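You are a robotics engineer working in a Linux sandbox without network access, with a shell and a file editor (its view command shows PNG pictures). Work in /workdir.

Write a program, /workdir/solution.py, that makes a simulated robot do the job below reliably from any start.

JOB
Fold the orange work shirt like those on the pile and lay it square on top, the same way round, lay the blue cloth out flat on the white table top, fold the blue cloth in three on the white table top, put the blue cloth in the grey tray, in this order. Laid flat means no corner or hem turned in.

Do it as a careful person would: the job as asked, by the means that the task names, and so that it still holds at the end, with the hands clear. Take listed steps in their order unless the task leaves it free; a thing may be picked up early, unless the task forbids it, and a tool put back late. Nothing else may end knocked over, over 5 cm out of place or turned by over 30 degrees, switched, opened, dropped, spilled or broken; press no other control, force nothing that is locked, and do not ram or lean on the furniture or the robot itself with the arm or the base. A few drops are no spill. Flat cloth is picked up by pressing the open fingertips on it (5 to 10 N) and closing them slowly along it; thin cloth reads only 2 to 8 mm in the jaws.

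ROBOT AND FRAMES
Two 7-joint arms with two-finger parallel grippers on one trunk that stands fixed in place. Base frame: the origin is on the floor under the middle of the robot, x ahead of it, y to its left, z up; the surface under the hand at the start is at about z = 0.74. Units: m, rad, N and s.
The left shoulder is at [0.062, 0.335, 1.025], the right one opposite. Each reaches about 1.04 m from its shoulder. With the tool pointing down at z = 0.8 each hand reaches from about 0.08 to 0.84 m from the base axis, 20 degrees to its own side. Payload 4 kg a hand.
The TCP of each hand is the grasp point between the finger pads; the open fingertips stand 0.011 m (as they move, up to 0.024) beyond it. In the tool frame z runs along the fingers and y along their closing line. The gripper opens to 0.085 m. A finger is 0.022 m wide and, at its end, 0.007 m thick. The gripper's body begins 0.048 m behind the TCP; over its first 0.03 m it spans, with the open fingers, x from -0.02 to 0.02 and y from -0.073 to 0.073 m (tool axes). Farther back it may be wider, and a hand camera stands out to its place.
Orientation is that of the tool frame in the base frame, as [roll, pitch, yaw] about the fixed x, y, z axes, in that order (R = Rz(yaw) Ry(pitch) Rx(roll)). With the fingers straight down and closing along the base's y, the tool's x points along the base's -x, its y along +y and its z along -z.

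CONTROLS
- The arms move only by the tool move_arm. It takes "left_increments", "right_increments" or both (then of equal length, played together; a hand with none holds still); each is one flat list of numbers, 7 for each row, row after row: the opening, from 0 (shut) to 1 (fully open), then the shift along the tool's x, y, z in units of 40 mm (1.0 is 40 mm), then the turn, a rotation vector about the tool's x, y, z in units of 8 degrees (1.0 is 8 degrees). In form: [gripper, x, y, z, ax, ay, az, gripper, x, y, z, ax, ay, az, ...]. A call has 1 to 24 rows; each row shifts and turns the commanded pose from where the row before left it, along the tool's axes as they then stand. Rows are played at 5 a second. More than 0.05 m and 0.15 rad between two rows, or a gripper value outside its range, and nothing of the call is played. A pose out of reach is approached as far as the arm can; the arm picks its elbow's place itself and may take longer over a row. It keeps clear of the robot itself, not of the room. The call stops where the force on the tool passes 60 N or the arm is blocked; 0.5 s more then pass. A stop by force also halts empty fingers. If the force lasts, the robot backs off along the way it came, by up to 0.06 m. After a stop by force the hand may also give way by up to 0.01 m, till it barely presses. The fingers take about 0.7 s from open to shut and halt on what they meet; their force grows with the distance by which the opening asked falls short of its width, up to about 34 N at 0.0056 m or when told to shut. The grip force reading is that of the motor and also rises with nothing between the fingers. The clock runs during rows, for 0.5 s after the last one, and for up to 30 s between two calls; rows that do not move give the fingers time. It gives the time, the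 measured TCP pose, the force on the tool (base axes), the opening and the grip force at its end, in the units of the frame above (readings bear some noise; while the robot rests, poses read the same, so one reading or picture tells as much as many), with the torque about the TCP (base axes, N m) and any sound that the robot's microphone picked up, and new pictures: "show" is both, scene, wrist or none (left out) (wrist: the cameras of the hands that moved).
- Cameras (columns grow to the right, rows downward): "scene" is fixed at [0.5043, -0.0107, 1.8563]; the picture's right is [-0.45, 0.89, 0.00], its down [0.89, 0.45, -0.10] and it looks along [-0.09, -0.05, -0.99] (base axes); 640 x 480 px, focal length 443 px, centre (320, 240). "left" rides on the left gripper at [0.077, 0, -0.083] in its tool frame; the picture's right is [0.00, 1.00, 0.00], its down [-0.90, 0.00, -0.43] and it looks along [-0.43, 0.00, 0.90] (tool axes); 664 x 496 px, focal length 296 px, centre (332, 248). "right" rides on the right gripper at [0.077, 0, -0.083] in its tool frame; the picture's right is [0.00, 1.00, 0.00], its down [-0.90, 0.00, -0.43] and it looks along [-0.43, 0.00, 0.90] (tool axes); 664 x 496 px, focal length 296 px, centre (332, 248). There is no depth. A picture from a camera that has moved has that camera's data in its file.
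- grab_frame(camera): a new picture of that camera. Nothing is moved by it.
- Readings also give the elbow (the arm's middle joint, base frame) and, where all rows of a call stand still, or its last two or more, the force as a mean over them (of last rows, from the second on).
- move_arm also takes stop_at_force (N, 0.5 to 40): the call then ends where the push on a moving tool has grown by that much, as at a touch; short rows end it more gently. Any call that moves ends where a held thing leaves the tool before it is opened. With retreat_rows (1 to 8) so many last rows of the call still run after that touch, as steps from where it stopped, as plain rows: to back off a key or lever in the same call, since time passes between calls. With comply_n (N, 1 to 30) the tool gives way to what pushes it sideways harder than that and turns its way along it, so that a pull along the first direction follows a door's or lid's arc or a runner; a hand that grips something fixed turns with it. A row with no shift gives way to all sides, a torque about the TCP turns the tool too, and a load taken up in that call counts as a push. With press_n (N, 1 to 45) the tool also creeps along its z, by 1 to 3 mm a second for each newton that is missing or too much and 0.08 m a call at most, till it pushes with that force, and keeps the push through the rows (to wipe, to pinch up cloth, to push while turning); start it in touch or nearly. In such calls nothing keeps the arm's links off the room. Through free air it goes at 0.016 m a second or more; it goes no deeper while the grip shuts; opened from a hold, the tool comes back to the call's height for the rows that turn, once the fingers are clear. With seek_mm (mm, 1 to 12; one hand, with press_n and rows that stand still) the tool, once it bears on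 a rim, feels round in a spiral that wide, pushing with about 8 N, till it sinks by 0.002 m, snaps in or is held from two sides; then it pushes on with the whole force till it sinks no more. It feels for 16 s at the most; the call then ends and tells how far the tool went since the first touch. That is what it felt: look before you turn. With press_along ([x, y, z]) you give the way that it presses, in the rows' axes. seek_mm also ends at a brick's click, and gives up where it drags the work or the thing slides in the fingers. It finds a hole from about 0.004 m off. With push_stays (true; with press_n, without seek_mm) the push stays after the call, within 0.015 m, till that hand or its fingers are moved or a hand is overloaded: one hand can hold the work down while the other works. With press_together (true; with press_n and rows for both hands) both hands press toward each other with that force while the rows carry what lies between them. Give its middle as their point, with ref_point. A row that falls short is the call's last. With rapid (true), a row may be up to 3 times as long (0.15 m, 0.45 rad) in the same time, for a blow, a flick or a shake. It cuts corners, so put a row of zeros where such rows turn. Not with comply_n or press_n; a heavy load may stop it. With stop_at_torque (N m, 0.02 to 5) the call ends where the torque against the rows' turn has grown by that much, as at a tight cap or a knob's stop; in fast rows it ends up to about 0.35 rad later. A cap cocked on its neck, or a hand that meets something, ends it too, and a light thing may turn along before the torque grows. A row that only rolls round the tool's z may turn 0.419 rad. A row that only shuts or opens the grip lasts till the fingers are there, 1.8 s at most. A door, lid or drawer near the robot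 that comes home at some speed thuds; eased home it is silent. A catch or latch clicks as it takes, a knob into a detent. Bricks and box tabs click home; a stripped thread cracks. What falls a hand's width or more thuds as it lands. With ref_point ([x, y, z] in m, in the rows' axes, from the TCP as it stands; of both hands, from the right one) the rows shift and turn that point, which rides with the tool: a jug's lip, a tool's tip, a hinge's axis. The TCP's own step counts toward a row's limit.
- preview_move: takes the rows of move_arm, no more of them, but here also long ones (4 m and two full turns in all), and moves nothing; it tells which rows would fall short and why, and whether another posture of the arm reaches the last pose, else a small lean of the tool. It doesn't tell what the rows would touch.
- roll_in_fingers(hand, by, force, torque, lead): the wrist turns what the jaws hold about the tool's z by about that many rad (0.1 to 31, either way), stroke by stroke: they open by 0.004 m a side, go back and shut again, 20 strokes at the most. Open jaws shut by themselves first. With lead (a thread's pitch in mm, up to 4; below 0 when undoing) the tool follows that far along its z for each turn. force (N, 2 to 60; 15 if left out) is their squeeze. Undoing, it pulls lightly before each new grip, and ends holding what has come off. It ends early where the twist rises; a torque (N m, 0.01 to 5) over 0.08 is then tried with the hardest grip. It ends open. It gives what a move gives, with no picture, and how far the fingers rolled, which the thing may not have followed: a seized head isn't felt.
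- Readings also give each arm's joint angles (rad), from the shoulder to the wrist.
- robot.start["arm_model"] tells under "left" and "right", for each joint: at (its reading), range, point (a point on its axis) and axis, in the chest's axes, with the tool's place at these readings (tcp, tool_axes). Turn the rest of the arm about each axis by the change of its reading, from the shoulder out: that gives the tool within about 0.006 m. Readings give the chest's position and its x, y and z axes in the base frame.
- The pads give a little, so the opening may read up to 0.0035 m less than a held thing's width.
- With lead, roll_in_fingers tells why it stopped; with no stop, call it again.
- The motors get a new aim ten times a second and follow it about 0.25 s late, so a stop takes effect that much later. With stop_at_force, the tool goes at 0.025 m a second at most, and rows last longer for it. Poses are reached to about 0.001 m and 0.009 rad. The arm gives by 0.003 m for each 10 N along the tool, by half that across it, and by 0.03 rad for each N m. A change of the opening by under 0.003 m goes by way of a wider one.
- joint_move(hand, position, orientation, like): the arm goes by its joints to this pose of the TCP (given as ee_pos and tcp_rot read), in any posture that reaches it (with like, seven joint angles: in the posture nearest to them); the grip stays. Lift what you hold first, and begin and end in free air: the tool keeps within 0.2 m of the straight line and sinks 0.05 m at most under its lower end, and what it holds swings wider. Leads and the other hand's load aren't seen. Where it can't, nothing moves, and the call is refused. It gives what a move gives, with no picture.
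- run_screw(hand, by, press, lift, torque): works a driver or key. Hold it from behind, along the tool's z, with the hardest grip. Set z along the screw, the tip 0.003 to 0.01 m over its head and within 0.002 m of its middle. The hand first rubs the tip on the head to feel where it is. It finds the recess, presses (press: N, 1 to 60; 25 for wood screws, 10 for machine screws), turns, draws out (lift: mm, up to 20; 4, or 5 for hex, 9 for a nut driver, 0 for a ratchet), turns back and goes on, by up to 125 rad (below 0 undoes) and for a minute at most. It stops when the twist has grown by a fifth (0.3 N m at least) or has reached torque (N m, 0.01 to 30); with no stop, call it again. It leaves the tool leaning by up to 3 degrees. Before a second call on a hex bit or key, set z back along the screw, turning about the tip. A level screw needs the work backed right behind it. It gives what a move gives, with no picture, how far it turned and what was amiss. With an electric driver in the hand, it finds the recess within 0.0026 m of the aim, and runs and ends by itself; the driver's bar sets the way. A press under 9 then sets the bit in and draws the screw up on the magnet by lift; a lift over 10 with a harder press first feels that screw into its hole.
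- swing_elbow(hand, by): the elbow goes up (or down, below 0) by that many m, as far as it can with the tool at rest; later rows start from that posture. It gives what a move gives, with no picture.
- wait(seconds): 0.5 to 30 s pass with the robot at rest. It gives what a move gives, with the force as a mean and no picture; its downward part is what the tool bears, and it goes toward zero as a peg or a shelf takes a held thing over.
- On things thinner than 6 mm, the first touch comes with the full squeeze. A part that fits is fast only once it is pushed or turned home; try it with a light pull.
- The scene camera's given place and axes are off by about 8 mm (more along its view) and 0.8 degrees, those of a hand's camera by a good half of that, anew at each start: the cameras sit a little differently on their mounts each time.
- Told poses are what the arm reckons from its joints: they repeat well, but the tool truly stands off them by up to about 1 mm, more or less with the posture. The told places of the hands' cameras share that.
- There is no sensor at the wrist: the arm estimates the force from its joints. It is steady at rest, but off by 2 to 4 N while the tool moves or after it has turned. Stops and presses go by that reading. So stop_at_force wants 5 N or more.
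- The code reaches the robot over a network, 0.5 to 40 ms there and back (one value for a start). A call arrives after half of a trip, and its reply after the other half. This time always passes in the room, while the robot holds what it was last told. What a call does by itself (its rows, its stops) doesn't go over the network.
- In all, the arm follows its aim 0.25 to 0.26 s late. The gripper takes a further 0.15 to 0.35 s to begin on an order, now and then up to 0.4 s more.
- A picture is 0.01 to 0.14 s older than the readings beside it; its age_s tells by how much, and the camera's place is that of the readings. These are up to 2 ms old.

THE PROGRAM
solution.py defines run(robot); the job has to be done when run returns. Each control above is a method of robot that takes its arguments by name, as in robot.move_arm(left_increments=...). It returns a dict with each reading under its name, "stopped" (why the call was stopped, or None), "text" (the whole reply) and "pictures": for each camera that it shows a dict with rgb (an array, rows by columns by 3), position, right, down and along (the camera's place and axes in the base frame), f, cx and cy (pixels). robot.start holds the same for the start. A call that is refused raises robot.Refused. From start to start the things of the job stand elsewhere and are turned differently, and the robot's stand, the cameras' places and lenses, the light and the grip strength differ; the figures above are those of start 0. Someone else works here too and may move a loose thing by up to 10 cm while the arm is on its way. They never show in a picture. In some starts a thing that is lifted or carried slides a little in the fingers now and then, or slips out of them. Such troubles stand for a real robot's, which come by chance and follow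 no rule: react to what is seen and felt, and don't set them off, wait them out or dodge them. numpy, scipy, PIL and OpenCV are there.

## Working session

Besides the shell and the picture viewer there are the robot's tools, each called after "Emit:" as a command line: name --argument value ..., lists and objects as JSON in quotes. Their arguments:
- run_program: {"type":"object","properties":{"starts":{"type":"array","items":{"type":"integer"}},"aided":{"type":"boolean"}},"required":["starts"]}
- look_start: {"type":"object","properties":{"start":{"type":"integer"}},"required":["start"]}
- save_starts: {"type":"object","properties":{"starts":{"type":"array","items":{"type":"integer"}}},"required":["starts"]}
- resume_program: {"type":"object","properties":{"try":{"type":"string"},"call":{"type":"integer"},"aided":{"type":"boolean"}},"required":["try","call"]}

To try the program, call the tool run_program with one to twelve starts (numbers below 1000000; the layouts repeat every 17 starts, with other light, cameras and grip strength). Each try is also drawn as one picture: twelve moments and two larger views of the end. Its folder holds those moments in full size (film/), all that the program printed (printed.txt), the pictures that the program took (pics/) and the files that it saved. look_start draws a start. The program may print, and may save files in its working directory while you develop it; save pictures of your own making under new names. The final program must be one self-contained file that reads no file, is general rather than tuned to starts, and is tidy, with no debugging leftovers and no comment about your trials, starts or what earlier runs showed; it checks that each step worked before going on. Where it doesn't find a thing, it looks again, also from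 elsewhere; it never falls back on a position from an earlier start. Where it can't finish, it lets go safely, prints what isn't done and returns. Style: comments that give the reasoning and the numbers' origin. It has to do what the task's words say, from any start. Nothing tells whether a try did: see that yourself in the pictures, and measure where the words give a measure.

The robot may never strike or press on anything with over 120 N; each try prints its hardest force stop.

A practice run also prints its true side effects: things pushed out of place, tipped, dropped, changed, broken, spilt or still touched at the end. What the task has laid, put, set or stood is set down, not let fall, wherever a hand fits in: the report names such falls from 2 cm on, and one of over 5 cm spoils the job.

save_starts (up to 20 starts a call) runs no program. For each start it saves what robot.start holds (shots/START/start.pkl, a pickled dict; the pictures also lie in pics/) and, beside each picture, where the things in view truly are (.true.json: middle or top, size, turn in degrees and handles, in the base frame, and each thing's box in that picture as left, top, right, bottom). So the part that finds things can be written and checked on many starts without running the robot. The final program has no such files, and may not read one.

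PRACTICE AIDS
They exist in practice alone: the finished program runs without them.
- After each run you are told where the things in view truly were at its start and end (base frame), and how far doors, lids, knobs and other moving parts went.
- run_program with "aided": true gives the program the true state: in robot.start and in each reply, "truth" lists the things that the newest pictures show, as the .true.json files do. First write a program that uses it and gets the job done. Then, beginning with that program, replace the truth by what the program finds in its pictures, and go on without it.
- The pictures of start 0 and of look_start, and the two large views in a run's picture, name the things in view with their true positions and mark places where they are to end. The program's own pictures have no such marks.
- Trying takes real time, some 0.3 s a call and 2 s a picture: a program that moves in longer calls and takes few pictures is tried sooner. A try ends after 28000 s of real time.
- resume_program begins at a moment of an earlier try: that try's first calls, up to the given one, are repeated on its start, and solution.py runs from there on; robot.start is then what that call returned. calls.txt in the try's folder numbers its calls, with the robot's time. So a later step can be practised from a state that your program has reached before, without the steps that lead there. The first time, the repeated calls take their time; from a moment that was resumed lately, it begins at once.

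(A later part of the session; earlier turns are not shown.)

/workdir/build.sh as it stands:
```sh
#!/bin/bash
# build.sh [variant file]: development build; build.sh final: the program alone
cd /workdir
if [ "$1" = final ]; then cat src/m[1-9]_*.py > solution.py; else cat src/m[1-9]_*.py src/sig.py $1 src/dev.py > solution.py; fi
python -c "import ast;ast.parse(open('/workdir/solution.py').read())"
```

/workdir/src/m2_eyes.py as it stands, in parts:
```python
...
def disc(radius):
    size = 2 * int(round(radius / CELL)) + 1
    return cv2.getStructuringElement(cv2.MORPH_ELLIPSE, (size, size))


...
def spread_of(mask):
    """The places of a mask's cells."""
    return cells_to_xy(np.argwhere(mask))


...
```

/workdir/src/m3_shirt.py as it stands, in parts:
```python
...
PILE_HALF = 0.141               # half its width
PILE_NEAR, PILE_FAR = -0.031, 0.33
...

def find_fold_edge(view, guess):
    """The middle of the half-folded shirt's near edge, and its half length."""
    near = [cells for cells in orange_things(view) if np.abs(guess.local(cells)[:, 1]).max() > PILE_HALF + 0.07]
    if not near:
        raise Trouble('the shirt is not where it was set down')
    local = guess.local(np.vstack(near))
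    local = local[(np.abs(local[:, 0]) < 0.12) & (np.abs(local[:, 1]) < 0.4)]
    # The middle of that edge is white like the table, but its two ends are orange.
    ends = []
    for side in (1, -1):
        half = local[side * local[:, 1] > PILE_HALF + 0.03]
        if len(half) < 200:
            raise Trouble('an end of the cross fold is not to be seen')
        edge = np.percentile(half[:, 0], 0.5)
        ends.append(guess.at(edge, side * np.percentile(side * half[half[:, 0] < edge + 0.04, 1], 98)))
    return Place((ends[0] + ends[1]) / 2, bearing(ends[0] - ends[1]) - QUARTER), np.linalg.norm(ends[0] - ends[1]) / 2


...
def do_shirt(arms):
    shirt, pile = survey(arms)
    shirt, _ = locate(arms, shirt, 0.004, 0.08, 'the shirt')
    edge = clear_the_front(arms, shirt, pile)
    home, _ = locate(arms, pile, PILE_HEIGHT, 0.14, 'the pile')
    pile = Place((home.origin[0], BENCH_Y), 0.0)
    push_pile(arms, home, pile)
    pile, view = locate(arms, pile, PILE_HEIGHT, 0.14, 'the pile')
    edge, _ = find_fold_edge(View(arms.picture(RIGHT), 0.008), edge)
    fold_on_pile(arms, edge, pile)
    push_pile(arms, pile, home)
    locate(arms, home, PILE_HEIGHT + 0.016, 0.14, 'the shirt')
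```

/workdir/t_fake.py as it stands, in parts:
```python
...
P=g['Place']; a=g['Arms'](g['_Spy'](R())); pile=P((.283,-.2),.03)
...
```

```bash
cd /workdir; cat src/m4_cloth.py; cat src/dev.py src/v1.py src/sig.py
```

```text
# ---------------------------------------------------------------- the blue cloth

SIDE = 0.30
NIP = 0.45                      # opening for a pinch at the cloth's hem
NIP_IN, NIP_ALONG = 0.012, 0.02  # its middle lies so far inside the hem and so far from the corner
LET_GO = 0.006                  # fingertips above the table when the cloth is let go


def look_at_cloth(arms, xy):
    """The cloth's patch, seen whole from above; if it is not at xy, look along the table."""
    for spot in (xy, (0.45, 0.25), (0.5, -0.15), (0.7, 0.2), (0.7, -0.2)):
        for _ in range(3):
            view = View(arms.look(LEFT if spot[1] > 0 else RIGHT, (spot[0] - 0.04, spot[1]), 0.45))
            patch = find_cloth(view)
            if patch is None:
                break
            cells = spread_of(patch)
            middle = (cells.min(0) + cells.max(0)) / 2
            if view.seen[cv2.dilate(patch.astype(np.uint8), disc(0.004)) > 0].all() and np.linalg.norm(middle - spot[:2]) < 0.15:
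                return patch, view
            spot = middle - (0.03, 0)
    raise Trouble('the blue cloth is not to be seen')


def flat_square(patch):
    """The cloth's middle and direction if it lies flat with all its corners and hems out; else None."""
    outline = outline_of(patch)
    middle, size, angle = cv2.minAreaRect(outline.astype(np.float32))
    place = Place(middle, wrap(np.radians(angle), QUARTER))
    corners = [corner for corner in find_corners(outline) if corner.doubt < 3]
    if len(corners) == 4 and patch.sum() * CELL ** 2 > 0.92 * SIDE ** 2 and max(size) < 1.08 * SIDE:
        return place
    return None


def nip(corner, hem, beside):
    """Where to pinch a corner to hold it by one of its hems, and the way that hem runs."""
    return corner.tip + NIP_ALONG * hem + NIP_IN * unit(beside - (beside @ hem) * hem), bearing(hem)


def neighbours(outline):
    """Pairs of sure corners with no more than one hem's length of outline between them, best first."""
    corners = [corner for corner in find_corners(outline) if corner.doubt < 2.2]
    pairs = [(a, b) for a, b in zip(corners, corners[1:] + corners[:1])
             if a is not b and (b.index - a.index) % len(outline) * 0.001 < 1.1 * SIDE
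             and np.linalg.norm(a.tip - b.tip) > 0.15]
    return sorted(pairs, key=lambda pair: pair[0].doubt + pair[1].doubt)


def lay_out(arms, a, b, middle):
    """Hold two neighbouring corners, let the cloth hang taut between them and draw it out on the table."""
    nips = [nip(a, a.after, a.before), nip(b, b.before, b.after)]
    # The outline runs from a to b with the cloth on its left. If that is the near side, the cloth
    # is laid away from the robot, so that it leaves the fingers the way it came into them.
    away = 1 if (b.tip - a.tip) @ (Y + 0.3 * X) > 0 else -1
    nips = dict(zip((RIGHT, LEFT), nips[::away]))
    span = SIDE / 2 - NIP_ALONG
    spots, rots = {}, {}
    for hand, side in ((RIGHT, -1), (LEFT, 1)):
        tip, hem = nips[hand]
        by = wrap(-side * QUARTER - hem)
        yaw = easy_yaw(hand, hem, (tip, 0), (middle.at(0, side * span), by))
        spots[hand] = tip, within_reach(hand, tip, tool(yaw), level=True)
        rots[hand] = tool(yaw + by)
    arms.pinch(spots, NIP)
    if not arms.holds(spots):
        arms.release(spots)
        return

    def line(hand, along, half, height):
        return pose(hand, middle.at(away * along, half if hand == LEFT else -half, height), rots[hand])

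    hang = SIDE - 0.01
    first = -SIDE / 2 - 0.03
    arms.move({hand: [pose(hand, tip + 0.25 * Z, rot), line(hand, first, span - 0.02, hang + 0.05)]
               for hand, (tip, rot) in spots.items()})
    arms.attempt({hand: [line(hand, first, span, hang + 0.05)] for hand in spots}, step=0.005, stop_at_force=6)
    span = np.linalg.norm(arms.tip(LEFT) - arms.tip(RIGHT)) / 2 - 0.001
    arms.move({hand: [line(hand, first, span, hang), line(hand, first + 0.05, span, hang - 0.025),
                      line(hand, SIDE / 2 - 0.08, span, 0.04), line(hand, SIDE / 2 - 0.01, span, LET_GO)]
               for hand in spots}, step=0.03)
    arms.release(spots, NIP)


def draw_out(arms, outline, middle):
    """With no two neighbouring corners in sight, drag the cloth by its best corner: that opens it."""
    corners = find_corners(outline)
    if corners:
        corner = min(corners, key=lambda c: c.doubt)
        inward = unit(corner.after + corner.before)
        tip = corner.tip + 0.025 * inward
    else:
        edge = point(outline[np.argmax(np.linalg.norm(outline - outline.mean(0), axis=1))])
        inward = unit(point(outline.mean(0)) - edge)
        tip = edge + 0.02 * inward
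    hand = RIGHT if tip[1] < 0.2 else LEFT
    way = -Y if hand == RIGHT else Y
    by = wrap(bearing(-way) - bearing(inward))
    end = middle.origin + 0.19 * way
    yaw = easy_yaw(hand, bearing(inward) + QUARTER, (tip, 0), (end, by))
    arms.move({other(hand): [arms.raised(other(hand)), arms.aside(other(hand))]})
    arms.pinch({hand: (tip, within_reach(hand, tip, tool(yaw), level=True))}, 0.55)
    if arms.holds([hand]):
        arms.move({hand: [pose(hand, tip + 0.1 * Z, tool(yaw)), pose(hand, end - 0.25 * way + 0.15 * Z, tool(yaw + by)),
                          pose(hand, end - 0.1 * way + 0.03 * Z, tool(yaw + by)), pose(hand, end + LET_GO * Z, tool(yaw + by))]},
                  step=0.035)
    arms.release([hand], NIP)


def spread_cloth(arms, xy, middle):
    for _ in range(5):
        patch, view = look_at_cloth(arms, xy)
        flat = flat_square(patch)
        if flat is not None:
            return flat, patch
        outline = outline_of(patch)
        pairs = neighbours(outline)
        if pairs:
            lay_out(arms, *pairs[0], middle)
        else:
            draw_out(arms, outline, middle)
        xy = middle.origin
    raise Trouble('the cloth would not lie flat')


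def fold_third(arms, place, edge, goal, half_span, height):
    """Pinch the hem that lies at `edge` along the place at both its ends and turn it over to `goal`."""
    way = np.sign(goal - edge)
    sides = {LEFT: half_span - NIP_ALONG, RIGHT: NIP_ALONG - half_span}
    spots = {}
    for hand, across in sides.items():
        tip = place.at(edge + way * NIP_IN, across)
        spots[hand] = tip, within_reach(hand, tip, tool(place.yaw + np.sign(across) * QUARTER), level=True)
    arms.pinch(spots, NIP)
    if not arms.holds(spots):
        arms.release(spots)
        raise Trouble('the fingers get no hold of the cloth')
    reach = abs(goal - edge)
    arc = [(0.12, 0.2), (0.3, 0.36), (0.5, 0.42), (0.75, 0.28), (1 - NIP_IN / reach, height / reach)]
    arms.move({hand: [pose(hand, place.at(edge + way * s * reach, across, h * reach), spots[hand][1]) for s, h in arc]
               for hand, across in sides.items()}, step=0.025)
    arms.release(spots, NIP)


def extent(patch, place):
    local = place.local(spread_of(patch))
    return np.percentile(local, 0.5, axis=0), np.percentile(local, 99.5, axis=0)


def fold_in_three(arms, place, patch):
    low, high = extent(patch, place)
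    third = (high[0] - low[0]) / 3
    fold_third(arms, place, high[0], low[0] + third + 0.005, (high[1] - low[1]) / 2, LET_GO + 0.003)
    patch, view = look_at_cloth(arms, place.origin)
    low, high = extent(patch, place)
    place = Place(place.at(0, (low[1] + high[1]) / 2), place.yaw)
    fold_third(arms, place, low[0], high[0] - 0.003, (high[1] - low[1]) / 2, LET_GO + 0.006)
    patch, view = look_at_cloth(arms, place.origin)
    low, high = extent(patch, place)
    return Place(place.at(*(low + high) / 2), place.yaw + QUARTER), (high[1] - low[1]) / 2


def look_at_tray(arms, guess):
    for shift in ((0, 0), (-0.1, -0.1), (0.1, -0.1), (0, 0.12)):
        xy = guess.origin[:2] + shift
        tray, score = find_tray([arms.look(LEFT, xy - (0.05, 0), 0.45)])
        if score > 0.1 and np.linalg.norm(tray.origin[:2] - xy) > 0.08:
            tray, score = find_tray([arms.look(LEFT, tray.origin[:2] - (0.05, 0), 0.45)])
        if score > 0.1:
            return tray
    raise Trouble('the tray is not to be seen')


def put_in_tray(arms, strip, half_length, tray):
    """Carry the folded cloth level between both hands and set it down along the tray."""
    # The right hand takes the tray's end that it reaches more easily.
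    tray = Place(tray.origin, wrap(tray.yaw - 1.05, np.pi) + 1.05)
    by = wrap(tray.yaw - strip.yaw)
    span = half_length - 0.025
    spots, yaws = {}, {}
    for hand, side in ((LEFT, 1), (RIGHT, -1)):
        tip = strip.at(side * span)
        yaws[hand] = easy_yaw(hand, strip.yaw + GRIP_TURN, (tip, 0), (tray.at(side * span), by))
        spots[hand] = tip, within_reach(hand, tip, tool(yaws[hand]), level=True)
    arms.pinch(spots, 0.55)
    if not arms.holds(spots):
        arms.release(spots)
        raise Trouble('the fingers get no hold of the folded cloth')

    def both(way, step):
        arms.move({hand: [pose(hand, place.at(side * half, 0, height), tool(yaws[hand] + place.yaw - strip.yaw))
                          for place, half, height in way] for hand, side in ((LEFT, 1), (RIGHT, -1))}, step)

    between = [Place(strip.origin + s * (tray.origin - strip.origin), strip.yaw + s * by) for s in (0.25, 0.5, 0.75, 1)]
    both([(strip, span, 0.09)] + [(place, span, 0.1) for place in between], 0.035)
    both([(between[-1], span - 0.003, 0.02)], 0.02)
    arms.release(spots, 0.3)


GRIP_TURN = 0.0


def do_cloth(arms, first_picture):
    patch = find_cloth(View(first_picture))
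    xy = spread_of(patch).mean(0) if patch is not None else (0.45, 0.1)
    tray, _ = find_tray([first_picture])
    corners = [tray.at(a * TRAY_SIZE[0] / 2, b * TRAY_SIZE[1] / 2) for a in (1, -1) for b in (1, -1)]
    middle = Place((0.55, np.clip(min(corner[1] for corner in corners) - SIDE / 2 - 0.07, -0.2, -0.05)), 0.0)
    flat, patch = spread_cloth(arms, xy, middle)
    strip, half_length = fold_in_three(arms, flat, patch)
    tray = look_at_tray(arms, tray)
    put_in_tray(arms, strip, half_length, tray)
    look_at_cloth(arms, tray.origin)


def run(robot):
    arms = Arms(robot)
    rot = tool(0, CAMERA_TILT + 0.2)
    for hand, y in ((LEFT, 0.27), (RIGHT, -0.47)):
        arms.unwind(hand, point((0.42, y), 0.55) - rot @ CAMERA, rot)
    first_picture = arms.picture(LEFT)
    for step in (do_shirt, lambda arms: do_cloth(arms, first_picture)):
        try:
            step(arms)
        except Trouble as trouble:
            print('Not done:', trouble)
            arms.attempt({hand: [(None, None, 0.5), arms.raised(hand)] for hand in SHOULDER})


# ================= development wrapper (not part of the final program)
import json as _json, time as _time, traceback as _tb, functools as _ft
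_LOG = []; _A = {}
def log(*a):
    _LOG.append(' '.join(str(x) for x in a)); open('log.txt', 'w').write('\n'.join(_LOG) + '\n')
def _fmt(v):
    if isinstance(v, Place): return f'P({v.origin[0]:.3f},{v.origin[1]:.3f},{np.degrees(v.yaw):.1f})'
    if isinstance(v, Corner): return f'C({v.tip[0]:.3f},{v.tip[1]:.3f},{v.doubt:.1f})'
    if isinstance(v, (Arms, View)): return '.'
    if isinstance(v, dict): return '.' if 'rgb' in v else '{' + ','.join(f'{k[0]}:{_fmt(x)}' for k, x in v.items()) + '}'
    if isinstance(v, np.ndarray): return '.' if v.size > 4 else str(np.round(v, 3).tolist())
    if isinstance(v, (list, tuple)): return '(' + ','.join(_fmt(x) for x in v[:5]) + ')'
    if isinstance(v, (float, np.floating)): return f'{v:.3f}'
    return str(v)
def _trace(f):
    @_ft.wraps(f)
    def g(*a, **k):
        r = f(*a, **k)
        log(f"[{_A['arms'].now['time']:.0f}s c{_A['calls']}] {f.__name__}", _fmt([x for x in a if not isinstance(x, Arms)]), '->', _fmt(r))
        return r
    return g
def _truth(t):
    out = []
    for x in t or []:
        if x['name'] == 'orange work shirt': out.append(f"SHIRT own{[c[:2] for c in x['own_corners']]} neck{x['neck'][:2]} ext{[c[:2] for c in x['corners']]} top{x['top_z']}")
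        if x['name'] == 'blue cloth' and _A.get('cloth'): out.append(f"CLOTH own{x['own_corners']} top{x['top_z']} open{x['lies_open']}")
        if x['name'].startswith('folded'): out.append(f"slab{x['centre'][:2]}{x['yaw']}")
        if x['name'] == 'grey tray' and _A.get('cloth'): out.append(f"tray{x['centre'][:2]}{x['yaw']}")
    return ' '.join(o for o in out if not (_A.get('cloth') and o.startswith(('SHIRT', 'slab')))).replace(', ', ',')
class _Spy:
    def __init__(self, robot): self._r = robot; self.start = robot.start; self.Refused = robot.Refused
    def __getattr__(self, name):
        def f(**k):
            _A['calls'] += 1
            r = getattr(self._r, name)(**k)
            if name == 'grab_frame':
                p = r['pictures'][k['camera']]; n = _A['pics'] = _A.get('pics', 0) + 1
                cv2.imwrite(f'v{n:02d}.png', p['rgb'][:, :, ::-1])
                _json.dump({a: np.asarray(v).tolist() for a, v in p.items() if a != 'rgb'}, open(f'v{n:02d}.json', 'w'))
                log(f'  v{n:02d}', k['camera'][0], _truth(r.get('truth')))
            elif r.get('stopped') or 'out of reach' in r.get('text', ''):
                log(f"  !c{_A['calls']}", [l[:170] for l in r['text'].split('\n') if 'out of reach' in l or l.startswith('stopped')], np.round(r['left_ee_pos'], 3), np.round(r['right_ee_pos'], 3))
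            return r
        return f
_init = Arms.__init__
def _init2(self, robot): _init(self, robot); _A['arms'] = self
Arms.__init__ = _init2
_shut = Arms.shut
def _shut2(self, hand, opening):
    t = self.now['time']; _shut(self, hand, opening)
    log(f"  pinch {hand[0]} {opening:.2f} at {np.round(self.tip(hand), 3).tolist()} gap {self.gap(hand) * 1000:.1f} {self.now['time'] - t:.1f}s")
Arms.shut = _shut2
for _n in TRACED if 'TRACED' in globals() else ('survey locate clear_the_front push_pile find_fold_edge lay_on_pile fold_side flat_square neighbours lay_out draw_out fold_third extent find_tray put_in_tray').split():
    if _n in globals(): globals()[_n] = _trace(globals()[_n])
_do_cloth = do_cloth
def do_cloth(*a):
    _A['cloth'] = True
    return _do_cloth(*a)
_run = run
def run(robot):
    _A['calls'] = 0; t0 = _time.time()
    if 'variant' in globals(): variant(robot)
    try:
        (globals().get('experiment') or _run)(_Spy(robot))
    except Exception:
        log(_tb.format_exc()); print('CRASH', _tb.format_exc()[-300:])
    log('real', round(_time.time() - t0))
def variant(robot):
    k = layout(robot)
    v = {0: dict(), 1: dict(NIP=0.6, NIP_IN=0.02, GRIP_TURN=QUARTER), 3: dict(NIP=0.35, NIP_IN=0.008), 2: dict(NIP=0.5, NIP_IN=0.008, RIDGE=0.75), 15: dict(NIP=0.45, NIP_IN=0.025)}.get(k, {})
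    globals().update(v); log(k, v)
SIG = {0: [0.5412, 0.049, 0.4751, -0.4094], 1: [0.5127, 0.3127, 0.5097, -0.1885], 2: [0.5111, 0.1844, 0.4312, -0.1593], 3: [0.5355, 0.0922, 0.5214, -0.3476], 4: [0.4528, 0.0824, 0.4852, -0.2441], 5: [0.4939, 0.2262, 0.4856, -0.244], 6: [0.3751, 0.0305, 0.4635, -0.4227], 7: [0.5325, 0.1089, 0.4486, -0.3064], 8: [0.5274, 0.1306, 0.4683, -0.275], 9: [0.4431, 0.1234, 0.5502, -0.4046], 10: [0.5297, 0.1236, 0.4554, -0.2965], 11: [0.5209, 0.1538, 0.4851, -0.2453], 12: [0.4478, 0.1044, 0.4483, -0.308], 13: [0.3745, 0.0338, 0.4434, -0.3145], 14: [0.5136, 0.3597, 0.5335, -0.1026], 15: [0.5, 0.2113, 0.4352, -0.1478], 16: [0.5413, 0.0481, 0.5522, -0.4656]}
def layout(robot):
    v = np.array(robot.start["left_ee_pos"][:2] + robot.start["right_ee_pos"][:2])
    return min(SIG, key=lambda k: np.abs(v - SIG[k]).sum())
```

View /workdir/start0/pics/000_scene.png

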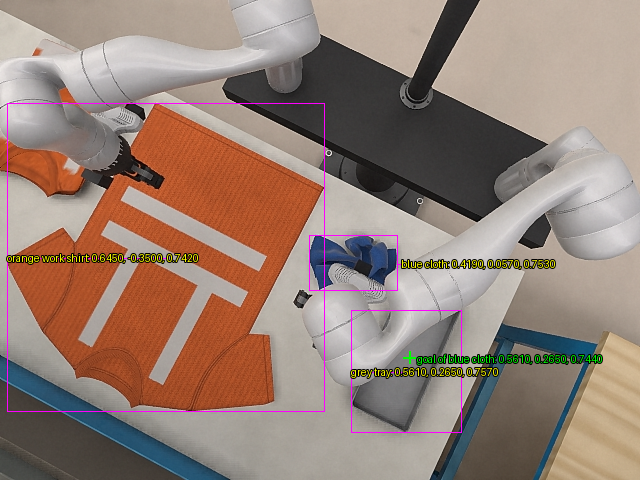

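```bash
cd /workdir; cat t_fake.py; cat sheet.py lg.sh rect.py; ls runs/009_start0 runs/009_start0/pics | head -60
```

```text
# dry run with a kinematic stand-in, to catch plain coding errors
from tools import *
import sys
from scipy.spatial.transform import Rotation
g={}; exec(open('solution.py').read(),g)
class R:
    class Refused(Exception): pass
    def __init__(s): s.start=start(0); s.now={k:v for k,v in s.start.items() if k!='pictures'}
    def move_arm(s,**k):
        for h in ('left','right'):
            if h+'_increments' in k:
                p=np.array(s.now[h+'_ee_pos']); M=Rotation.from_euler('xyz',s.now[h+'_tcp_rot']).as_matrix()
                rows=np.array(k[h+'_increments']).reshape(-1,7); assert len(rows)<=24
                for r in rows: p=p+M@r[1:4]*.04; M=M@Rotation.from_rotvec(r[4:]*np.radians(8)).as_matrix()
                s.now[h+'_ee_pos']=p.tolist(); s.now[h+'_tcp_rot']=Rotation.from_matrix(M).as_euler('xyz').tolist(); s.now[h+'_opening']=max(.006,rows[-1,0]*.085)
        s.now['time']+=.5+.2*len(rows); s.now['text']=''; return dict(s.now)
    def joint_move(s,hand,position,orientation,like): s.now[hand+'_ee_pos']=position; s.now[hand+'_tcp_rot']=orientation; return dict(s.now)
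    def grab_frame(s,camera): return {'pictures':{camera:s.start['pictures']['left']}}
os.chdir('tmp'); g['_A']['calls']=0
P=g['Place']; a=g['Arms'](g['_Spy'](R())); pile=P((.283,-.2),.03)
for h,y in (('left',.27),('right',-.47)): a.unwind(h,np.array([.4,y,1.1]),g['tool'](0,.6))
g['clear_the_front'](a,P((.645,-.35),0),P((.283,-.79),0)); g['push_pile'](a,P((.283,-.79),0),pile)
print(g['find_fold_edge'](g['View'](loadpic('../runs/009_start0/pushed.png'),.008),P((.68,-.35),0)) if 0 else '')
for s,x,y in ((15,.73,-.23),(2,.63,-.25),(0,.68,-.35),(13,.63,-.35)):
    try: g['find_fold_edge'](g['View'](loadpic(f'../runs/009_start{s}/pushed.png'),.008),P((x,y),0))
    except Exception as e: print(s,e)
g['lay_on_pile'](a,P((.67,-.35),0),pile,-.02); a.look('right',(.4,-.2)); g['fold_side'](a,pile,pile,1,.13,.15,0); a.look('right',(.4,-.2)); g['fold_side'](a,pile,pile,-1,.15,.13,0)
v=g['View'](start(6)['pictures']['left']); patch=g['find_cloth'](v); o=g['outline_of'](patch); g['flat_square'](patch); pr=g['neighbours'](o); mid=P((.55,-.15),0)
g['lay_out'](a,*pr[0],mid); g['draw_out'](a,o,mid); g['fold_third'](a,mid,.15,-.05,.15,.01); g['extent'](patch,mid); g['put_in_tray'](a,P((.55,-.15),1.57),.15,P((.7,.3),0))
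print(open('log.txt').read())
import sys,cv2,numpy as np,glob
# sheet.py run tags... : one row per start
run=sys.argv[1]; w=int(sys.argv[2]); rows=[]
for d in sorted(glob.glob(f'/workdir/runs/{run}*')):
    r=[]
    for t in sys.argv[3:]:
        im=cv2.imread(f'{d}/{t}.png'); im=np.zeros((496,664,3),'u1') if im is None else im
        im=cv2.resize(im[10:430,60:604],(w,w*420//544),interpolation=cv2.INTER_AREA)
        cv2.putText(im,d.split('_')[-1]+' '+t,(4,14),0,0.45,(0,140,0),1); r.append(im)
    rows.append(np.hstack(r))
cv2.imwrite('/workdir/tmp/m.jpg',np.vstack(rows),[1,88])
#!/bin/bash
sed -e "s/\"left joints allow[^\"]*\"//; s/\"right joints allow[^\"]*\"//; s/hand out of reach, approached as far as the arm can//; s/(1 is at the shoulder)//" "$1" | cut -c1-${2:-200}
import sys
from tools import *
# usage: rect.py cols x0 x1 dy res  file:cy ...
cols=int(sys.argv[1]); x0,x1,dy,res=map(float,sys.argv[2:6])
ims=[]
for a in sys.argv[6:]:
    parts=a.split(':'); f=parts[0]; cy=float(parts[1]); z=float(parts[2]) if len(parts)>2 else 0.748
    im=top(loadpic(f),x0,x1,cy-dy,cy+dy,z=z,res=res)
    cv2.putText(im,f.split('/')[-3]+'/'+f.split('/')[-1][:-4],(30,28),0,0.45,(255,0,0),1)
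    ims.append(im)
h=min(i.shape[0] for i in ims); w=min(i.shape[1] for i in ims); ims=[i[:h,:w] for i in ims]
while len(ims)%cols: ims.append(np.zeros_like(ims[0]))
cv2.imwrite('/workdir/tmp/m.jpg',np.vstack([np.hstack(ims[i:i+cols]) for i in range(0,len(ims),cols)]),[cv2.IMWRITE_JPEG_QUALITY,90])
runs/009_start0:
back.json
back.png
calls.txt
film
film.png
half.json
half.png
left.json
left.png
log.txt
parked.json
parked.png
pics
printed.txt
pushed.json
pushed.png
right.json
right.png
solution.py

runs/009_start0/pics:
000_left.json
000_left.png
000_right.json
000_right.png
000_scene.json
000_scene.png
009_scene.json
009_scene.png
014_right.json
014_right.png
017_right.json
017_right.png
020_right.json
020_right.png
021_right.json
021_right.png
024_left.json
024_left.png
025_right.json
025_right.png
027_scene.json
027_scene.png
031_left.json
031_left.png
031_right.json
031_right.png
032_right.json
032_right.png
038_scene.json
038_scene.png
039_scene.json
039_scene.png
041_left.json
041_left.png
041_right.json
041_right.png
042_right.json
042_right.png
```

```bash
cd /workdir; python - <<'E'
import re
s=open('src/m3_shirt.py').read()
old=s[s.index('def find_fold_edge'):s.index('    # The middle of that edge is white')]
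new='''def find_fold_edge(view, guess, pile):
    """The middle of the half-folded shirt's near edge, and its half length."""
    cells = spread_of(cv2.morphologyEx(view.orange.astype(np.uint8), cv2.MORPH_OPEN, disc(0.003)))
    along, across = pile.local(cells).T
    local = guess.local(cells[(along > PILE_FAR + 0.025) | (np.abs(across) > PILE_HALF + 0.03)])
    local = local[(np.abs(local[:, 0]) < 0.12) & (np.abs(local[:, 1]) < 0.4)]
'''
s=s.replace(old,new).replace("0.008), edge)\n","0.008), edge, pile)\n")
open('src/m3_shirt.py','w').write(s)
s=open('t_fake.py').read()
s=s.replace("P((x,y),0))\n    except","P((x,y),0),P((x-.4,-.2),0))\n    except")
open('t_fake.py','w').write(s)
E
./build.sh src/v1.py; python t_fake.py | cut -c1-200; python sheet.py 009 400 parked pushed half left right back
```

```text
  pinch l 0.50 at [0.6, -0.15, 0.75] gap 6.0 2.1s
  pinch r 0.50 at [0.6, -0.55, 0.744] gap 6.0 2.1s
[15s c8] clear_the_front (P(0.645,-0.350,0.0),P(0.283,-0.790,0.0)) -> P(0.683,-0.350,0.0)
[25s c11] push_pile (P(0.283,-0.790,0.0),P(0.283,-0.200,1.7)) -> None
[25s c11] find_fold_edge (.,P(0.730,-0.230,0.0),P(0.330,-0.200,0.0)) -> (P(0.713,-0.235,-0.9),0.242)
[25s c11] find_fold_edge (.,P(0.630,-0.250,0.0),P(0.230,-0.200,0.0)) -> (P(0.615,-0.249,-0.9),0.243)
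[25s c11] find_fold_edge (.,P(0.680,-0.350,0.0),P(0.280,-0.200,0.0)) -> (P(0.664,-0.356,-0.7),0.247)
[25s c11] find_fold_edge (.,P(0.630,-0.350,0.0),P(0.230,-0.200,0.0)) -> (P(0.622,-0.355,0.0),0.248)
  pinch l 0.55 at [0.682, -0.15, 0.75] gap 6.0 2.1s
  pinch r 0.55 at [0.682, -0.55, 0.744] gap 6.0 2.1s
[42s c17] lay_on_pile (P(0.670,-0.350,0.0),P(0.283,-0.200,1.7),-0.020) -> None
  v01 r 
  pinch l 0.70 at [0.279, -0.07, 0.785] gap 6.0 2.1s
  pinch r 0.70 at [0.524, -0.063, 0.785] gap 6.0 2.1s
[61s c25] fold_side (P(0.283,-0.200,1.7),P(0.283,-0.200,1.7),1,0.130,0.150) -> None
  v02 r 
  pinch l 0.70 at [0.287, -0.35, 0.785] gap 6.0 2.1s
  pinch r 0.70 at [0.532, -0.343, 0.785] gap 6.0 2.1s
[80s c33] fold_side (P(0.283,-0.200,1.7),P(0.283,-0.200,1.7),-1,0.150,0.130) -> None
[80s c33] flat_square (.) -> None
[80s c33] neighbours (.) -> ((C(0.398,-0.066,1.4),C(0.550,0.036,1.0)))
  pinch r 0.45 at [0.416, -0.051, 0.744] gap 6.0 2.1s
  pinch l 0.45 at [0.527, 0.03, 0.744] gap 6.0 2.1s
[100s c40] lay_out (C(0.398,-0.066,1.4),C(0.550,0.036,1.0),P(0.550,-0.150,0.0)) -> None
  pinch r 0.55 at [0.525, 0.037, 0.744] gap 6.0 2.1s
[114s c45] draw_out (.,P(0.550,-0.150,0.0)) -> None
  pinch l 0.45 at [0.688, -0.02, 0.744] gap 6.0 2.1s
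  pinch r 0.45 at [0.688, -0.28, 0.744] gap 6.0 2.1s
[126s c50] fold_third (P(0.550,-0.150,0.0),0.150,-0.050,0.150,0.010) -> None
[126s c50] extent (.,P(0.550,-0.150,0.0)) -> ([-0.202, 0.09],[-0.011, 0.303])
  pinch l 0.55 at [0.55, -0.025, 0.744] gap 6.0 2.1s
  pinch r 0.55 at [0.55, -0.275, 0.744] gap 6.0 2.1s
[144s c57] put_in_tray (P(0.550,-0.150,90.0),0.150,P(0.700,0.300,0.0)) -> None
```

View /workdir/tmp/m.jpg

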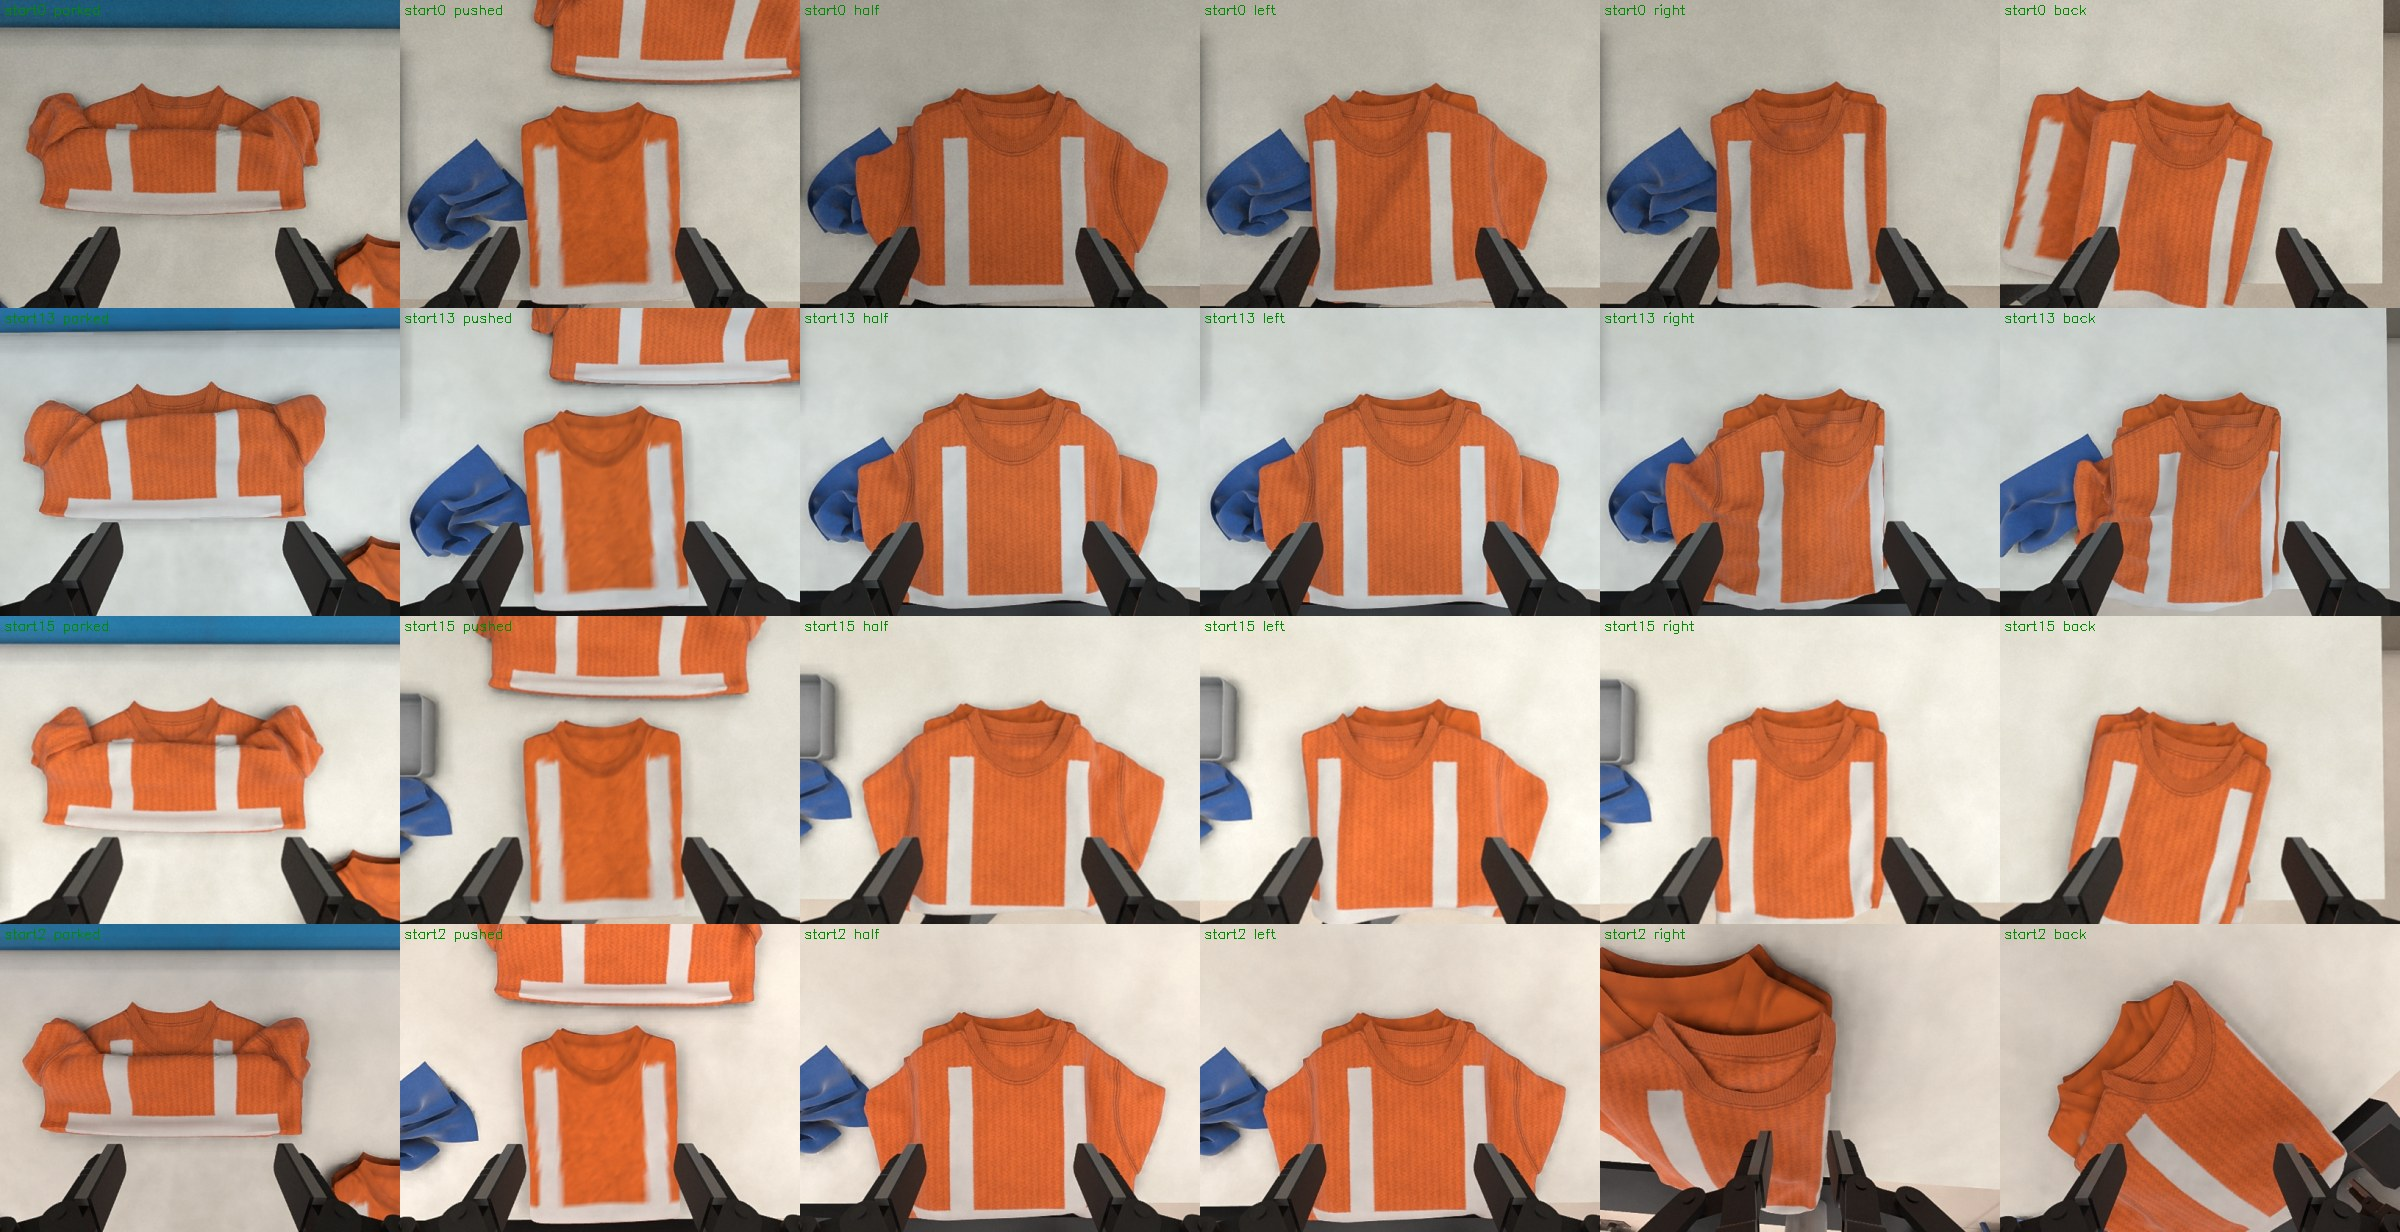

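Emit:
run_program --starts '[0,1,2,3]' --aided true

```text
start 0: the program ran to its end; ended at 314 s after 92 calls; force stops 1, the hardest at 60 N; side effects: wash pile was pushed out of place; picture: runs/011_start0/film.png
truly, at the start (base frame, m): orange work shirt middle [0.645, -0.35, 0.742], its own corners (two of the hem, then the upper outer ends) [[0.278, -0.101, 0.742], [0.278, -0.599, 0.742], [0.827, -0.712, 0.741], [0.827, 0.012, 0.741]], the middle of its top edge [0.959, -0.35, 0.742], 100% lying open; blue cloth middle [0.419, 0.057, 0.753], its own corners [[0.337, 0.132, 0.742], [0.384, 0.055, 0.741], [0.396, -0.066, 0.741], [0.552, 0.037, 0.741]], 43% lying open; white table top top [0.63, -0.35, 0.74], turned -90.0 degrees; wash tray top [0.561, 0.265, 0.744], turned 2.0 degrees; grey tray middle [0.561, 0.265, 0.757], turned 2.0 degrees
truly, at the end (base frame, m): orange work shirt middle [0.409, -0.413, 0.791], its own corners (two of the hem, then the upper outer ends) [[0.542, -0.371, 0.781], [0.543, -0.486, 0.78], [0.457, -0.405, 0.792], [0.461, -0.408, 0.78]], the middle of its top edge [0.597, -0.421, 0.781], 31% lying open; blue cloth middle [0.502, -0.044, 0.743], its own corners [[0.628, 0.087, 0.741], [0.384, 0.076, 0.741], [0.428, -0.172, 0.742], [0.58, -0.136, 0.741]], 85% lying open; white table top top [0.63, -0.35, 0.74], turned -90.0 degrees; wash tray top [0.561, 0.265, 0.744], turned 2.0 degrees; folded orange work shirt middle [0.447, -0.393, 0.749], turned -97.0 degrees; folded orange work shirt middle [0.429, -0.41, 0.769], turned -95.0 degrees; grey tray middle [0.561, 0.265, 0.757], turned 2.0 degrees
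Not done: stopped in row 7 (right hand): the force on the tool passed its limit at 60 N (the readings are from after the stop); the commanded pose is now the measured one
Not done: the cloth would not lie flat

start 1: the program ran to its end; ended at 115 s after 33 calls; force stops 1, the hardest at 60 N; side effects: wash pile was pushed out of place; picture: runs/011_start1/film.png
truly, at the start (base frame, m): orange work shirt middle [0.645, -0.15, 0.742], its own corners (two of the hem, then the upper outer ends) [[0.278, 0.099, 0.742], [0.278, -0.399, 0.742], [0.827, -0.512, 0.741], [0.827, 0.212, 0.741]], the middle of its top edge [0.959, -0.15, 0.742], 100% lying open; blue cloth middle [0.418, 0.257, 0.754], its own corners [[0.337, 0.332, 0.742], [0.384, 0.255, 0.741], [0.396, 0.134, 0.741], [0.492, 0.234, 0.787]], 39% lying open; white table top top [0.63, -0.15, 0.74], turned -90.0 degrees; wash tray top [0.58, 0.33, 0.744], turned -90.0 degrees; grey tray middle [0.58, 0.33, 0.757], turned -90.0 degrees
truly, at the end (base frame, m): orange work shirt middle [0.791, -0.235, 0.758], its own corners (two of the hem, then the upper outer ends) [[0.793, -0.013, 0.742], [0.801, -0.464, 0.742], [0.827, -0.492, 0.741], [0.836, 0.018, 0.741]], the middle of its top edge [0.878, -0.227, 0.742], 32% lying open; blue cloth middle [0.512, -0.058, 0.747], its own corners [[0.4, 0.082, 0.741], [0.508, 0.012, 0.741], [0.543, -0.207, 0.741], [0.644, 0.002, 0.742]], 62% lying open; white table top top [0.63, -0.15, 0.74], turned -90.0 degrees; wash tray top [0.58, 0.33, 0.744], turned -90.0 degrees; folded orange work shirt middle [0.444, -0.374, 0.749], turned -97.0 degrees; folded orange work shirt middle [0.402, -0.368, 0.769], turned -108.0 degrees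; grey tray middle [0.58, 0.33, 0.757], turned -90.0 degrees
Not done: stopped in row 11 (right hand): the force on the tool passed its limit at 60 N (the readings are from after the stop); the commanded pose is now the measured one
Not done: stopped in row 19 (right hand): the held thing left the tool; the commanded pose is now the measured one

start 2: the program ran to its end; ended at 335 s after 94 calls; force stops 0; side effects: wash pile was pushed out of place; picture: runs/011_start2/film.png
truly, at the start (base frame, m): orange work shirt middle [0.595, -0.25, 0.742], its own corners (two of the hem, then the upper outer ends) [[0.228, -0.001, 0.742], [0.228, -0.499, 0.742], [0.777, -0.612, 0.741], [0.777, 0.112, 0.741]], the middle of its top edge [0.909, -0.25, 0.742], 100% lying open; blue cloth middle [0.369, 0.157, 0.753], its own corners [[0.287, 0.232, 0.742], [0.334, 0.155, 0.741], [0.346, 0.034, 0.741], [0.502, 0.137, 0.741]], 43% lying open; white table top top [0.58, -0.25, 0.74], turned -90.0 degrees; wash tray top [0.591, 0.444, 0.744], turned -172.0 degrees; grey tray middle [0.591, 0.444, 0.757], turned -172.0 degrees
truly, at the end (base frame, m): orange work shirt middle [0.328, -0.679, 0.792], its own corners (two of the hem, then the upper outer ends) [[0.484, -0.666, 0.781], [0.437, -0.749, 0.781], [0.38, -0.68, 0.786], [0.373, -0.72, 0.781]], the middle of its top edge [0.507, -0.72, 0.781], 31% lying open; blue cloth middle [0.625, -0.034, 0.743], its own corners [[0.5, 0.098, 0.741], [0.502, -0.166, 0.741], [0.694, -0.152, 0.741], [0.75, 0.087, 0.741]], 92% lying open; white table top top [0.58, -0.25, 0.74], turned -90.0 degrees; wash tray top [0.591, 0.444, 0.744], turned -172.0 degrees; grey tray middle [0.591, 0.444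, 0.757], turned -172.0 degrees
Not done: stopped in row 3 (right hand): the held thing left the tool; the commanded pose is now the measured one

start 3: the program ran to its end; ended at 191 s after 61 calls; force stops 1, the hardest at 60 N; side effects: wash pile was pushed out of place; wash pile was pushed out of place; picture: runs/011_start3/film.png
truly, at the start (base frame, m): orange work shirt middle [0.645, -0.3, 0.742], its own corners (two of the hem, then the upper outer ends) [[0.278, -0.051, 0.742], [0.278, -0.549, 0.742], [0.827, -0.662, 0.741], [0.827, 0.062, 0.741]], the middle of its top edge [0.959, -0.3, 0.742], 100% lying open; blue cloth middle [0.419, 0.107, 0.753], its own corners [[0.337, 0.182, 0.742], [0.384, 0.105, 0.741], [0.396, -0.016, 0.741], [0.552, 0.087, 0.741]], 43% lying open; white table top top [0.63, -0.3, 0.74], turned -90.0 degrees; wash tray top [0.714, 0.315, 0.744], turned 138.0 degrees; grey tray middle [0.714, 0.315, 0.757], turned 138.0 degrees
truly, at the end (base frame, m): orange work shirt middle [0.792, -0.304, 0.758], its own corners (two of the hem, then the upper outer ends) [[0.796, -0.066, 0.742], [0.796, -0.537, 0.746], [0.826, -0.566, 0.741], [0.831, -0.052, 0.741]], the middle of its top edge [0.902, -0.307, 0.742], 33% lying open; blue cloth middle [0.439, 0.111, 0.752], its own corners [[0.365, 0.219, 0.758], [0.385, 0.104, 0.741], [0.388, -0.013, 0.741], [0.599, 0.112, 0.741]], 56% lying open; white table top top [0.63, -0.3, 0.74], turned -90.0 degrees; wash tray top [0.714, 0.315, 0.744], turned 138.0 degrees; grey tray middle [0.714, 0.315, 0.757], turned 138.0 degrees; folded orange work shirt middle [0.433, -0.272, 0.769], turned -88.0 degrees
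Not done: stopped in row 16 (right hand): the force on the tool passed its limit at 60 N (the readings are from after the stop); the commanded pose is now the measured one
Not done: the cloth would not lie flat
```

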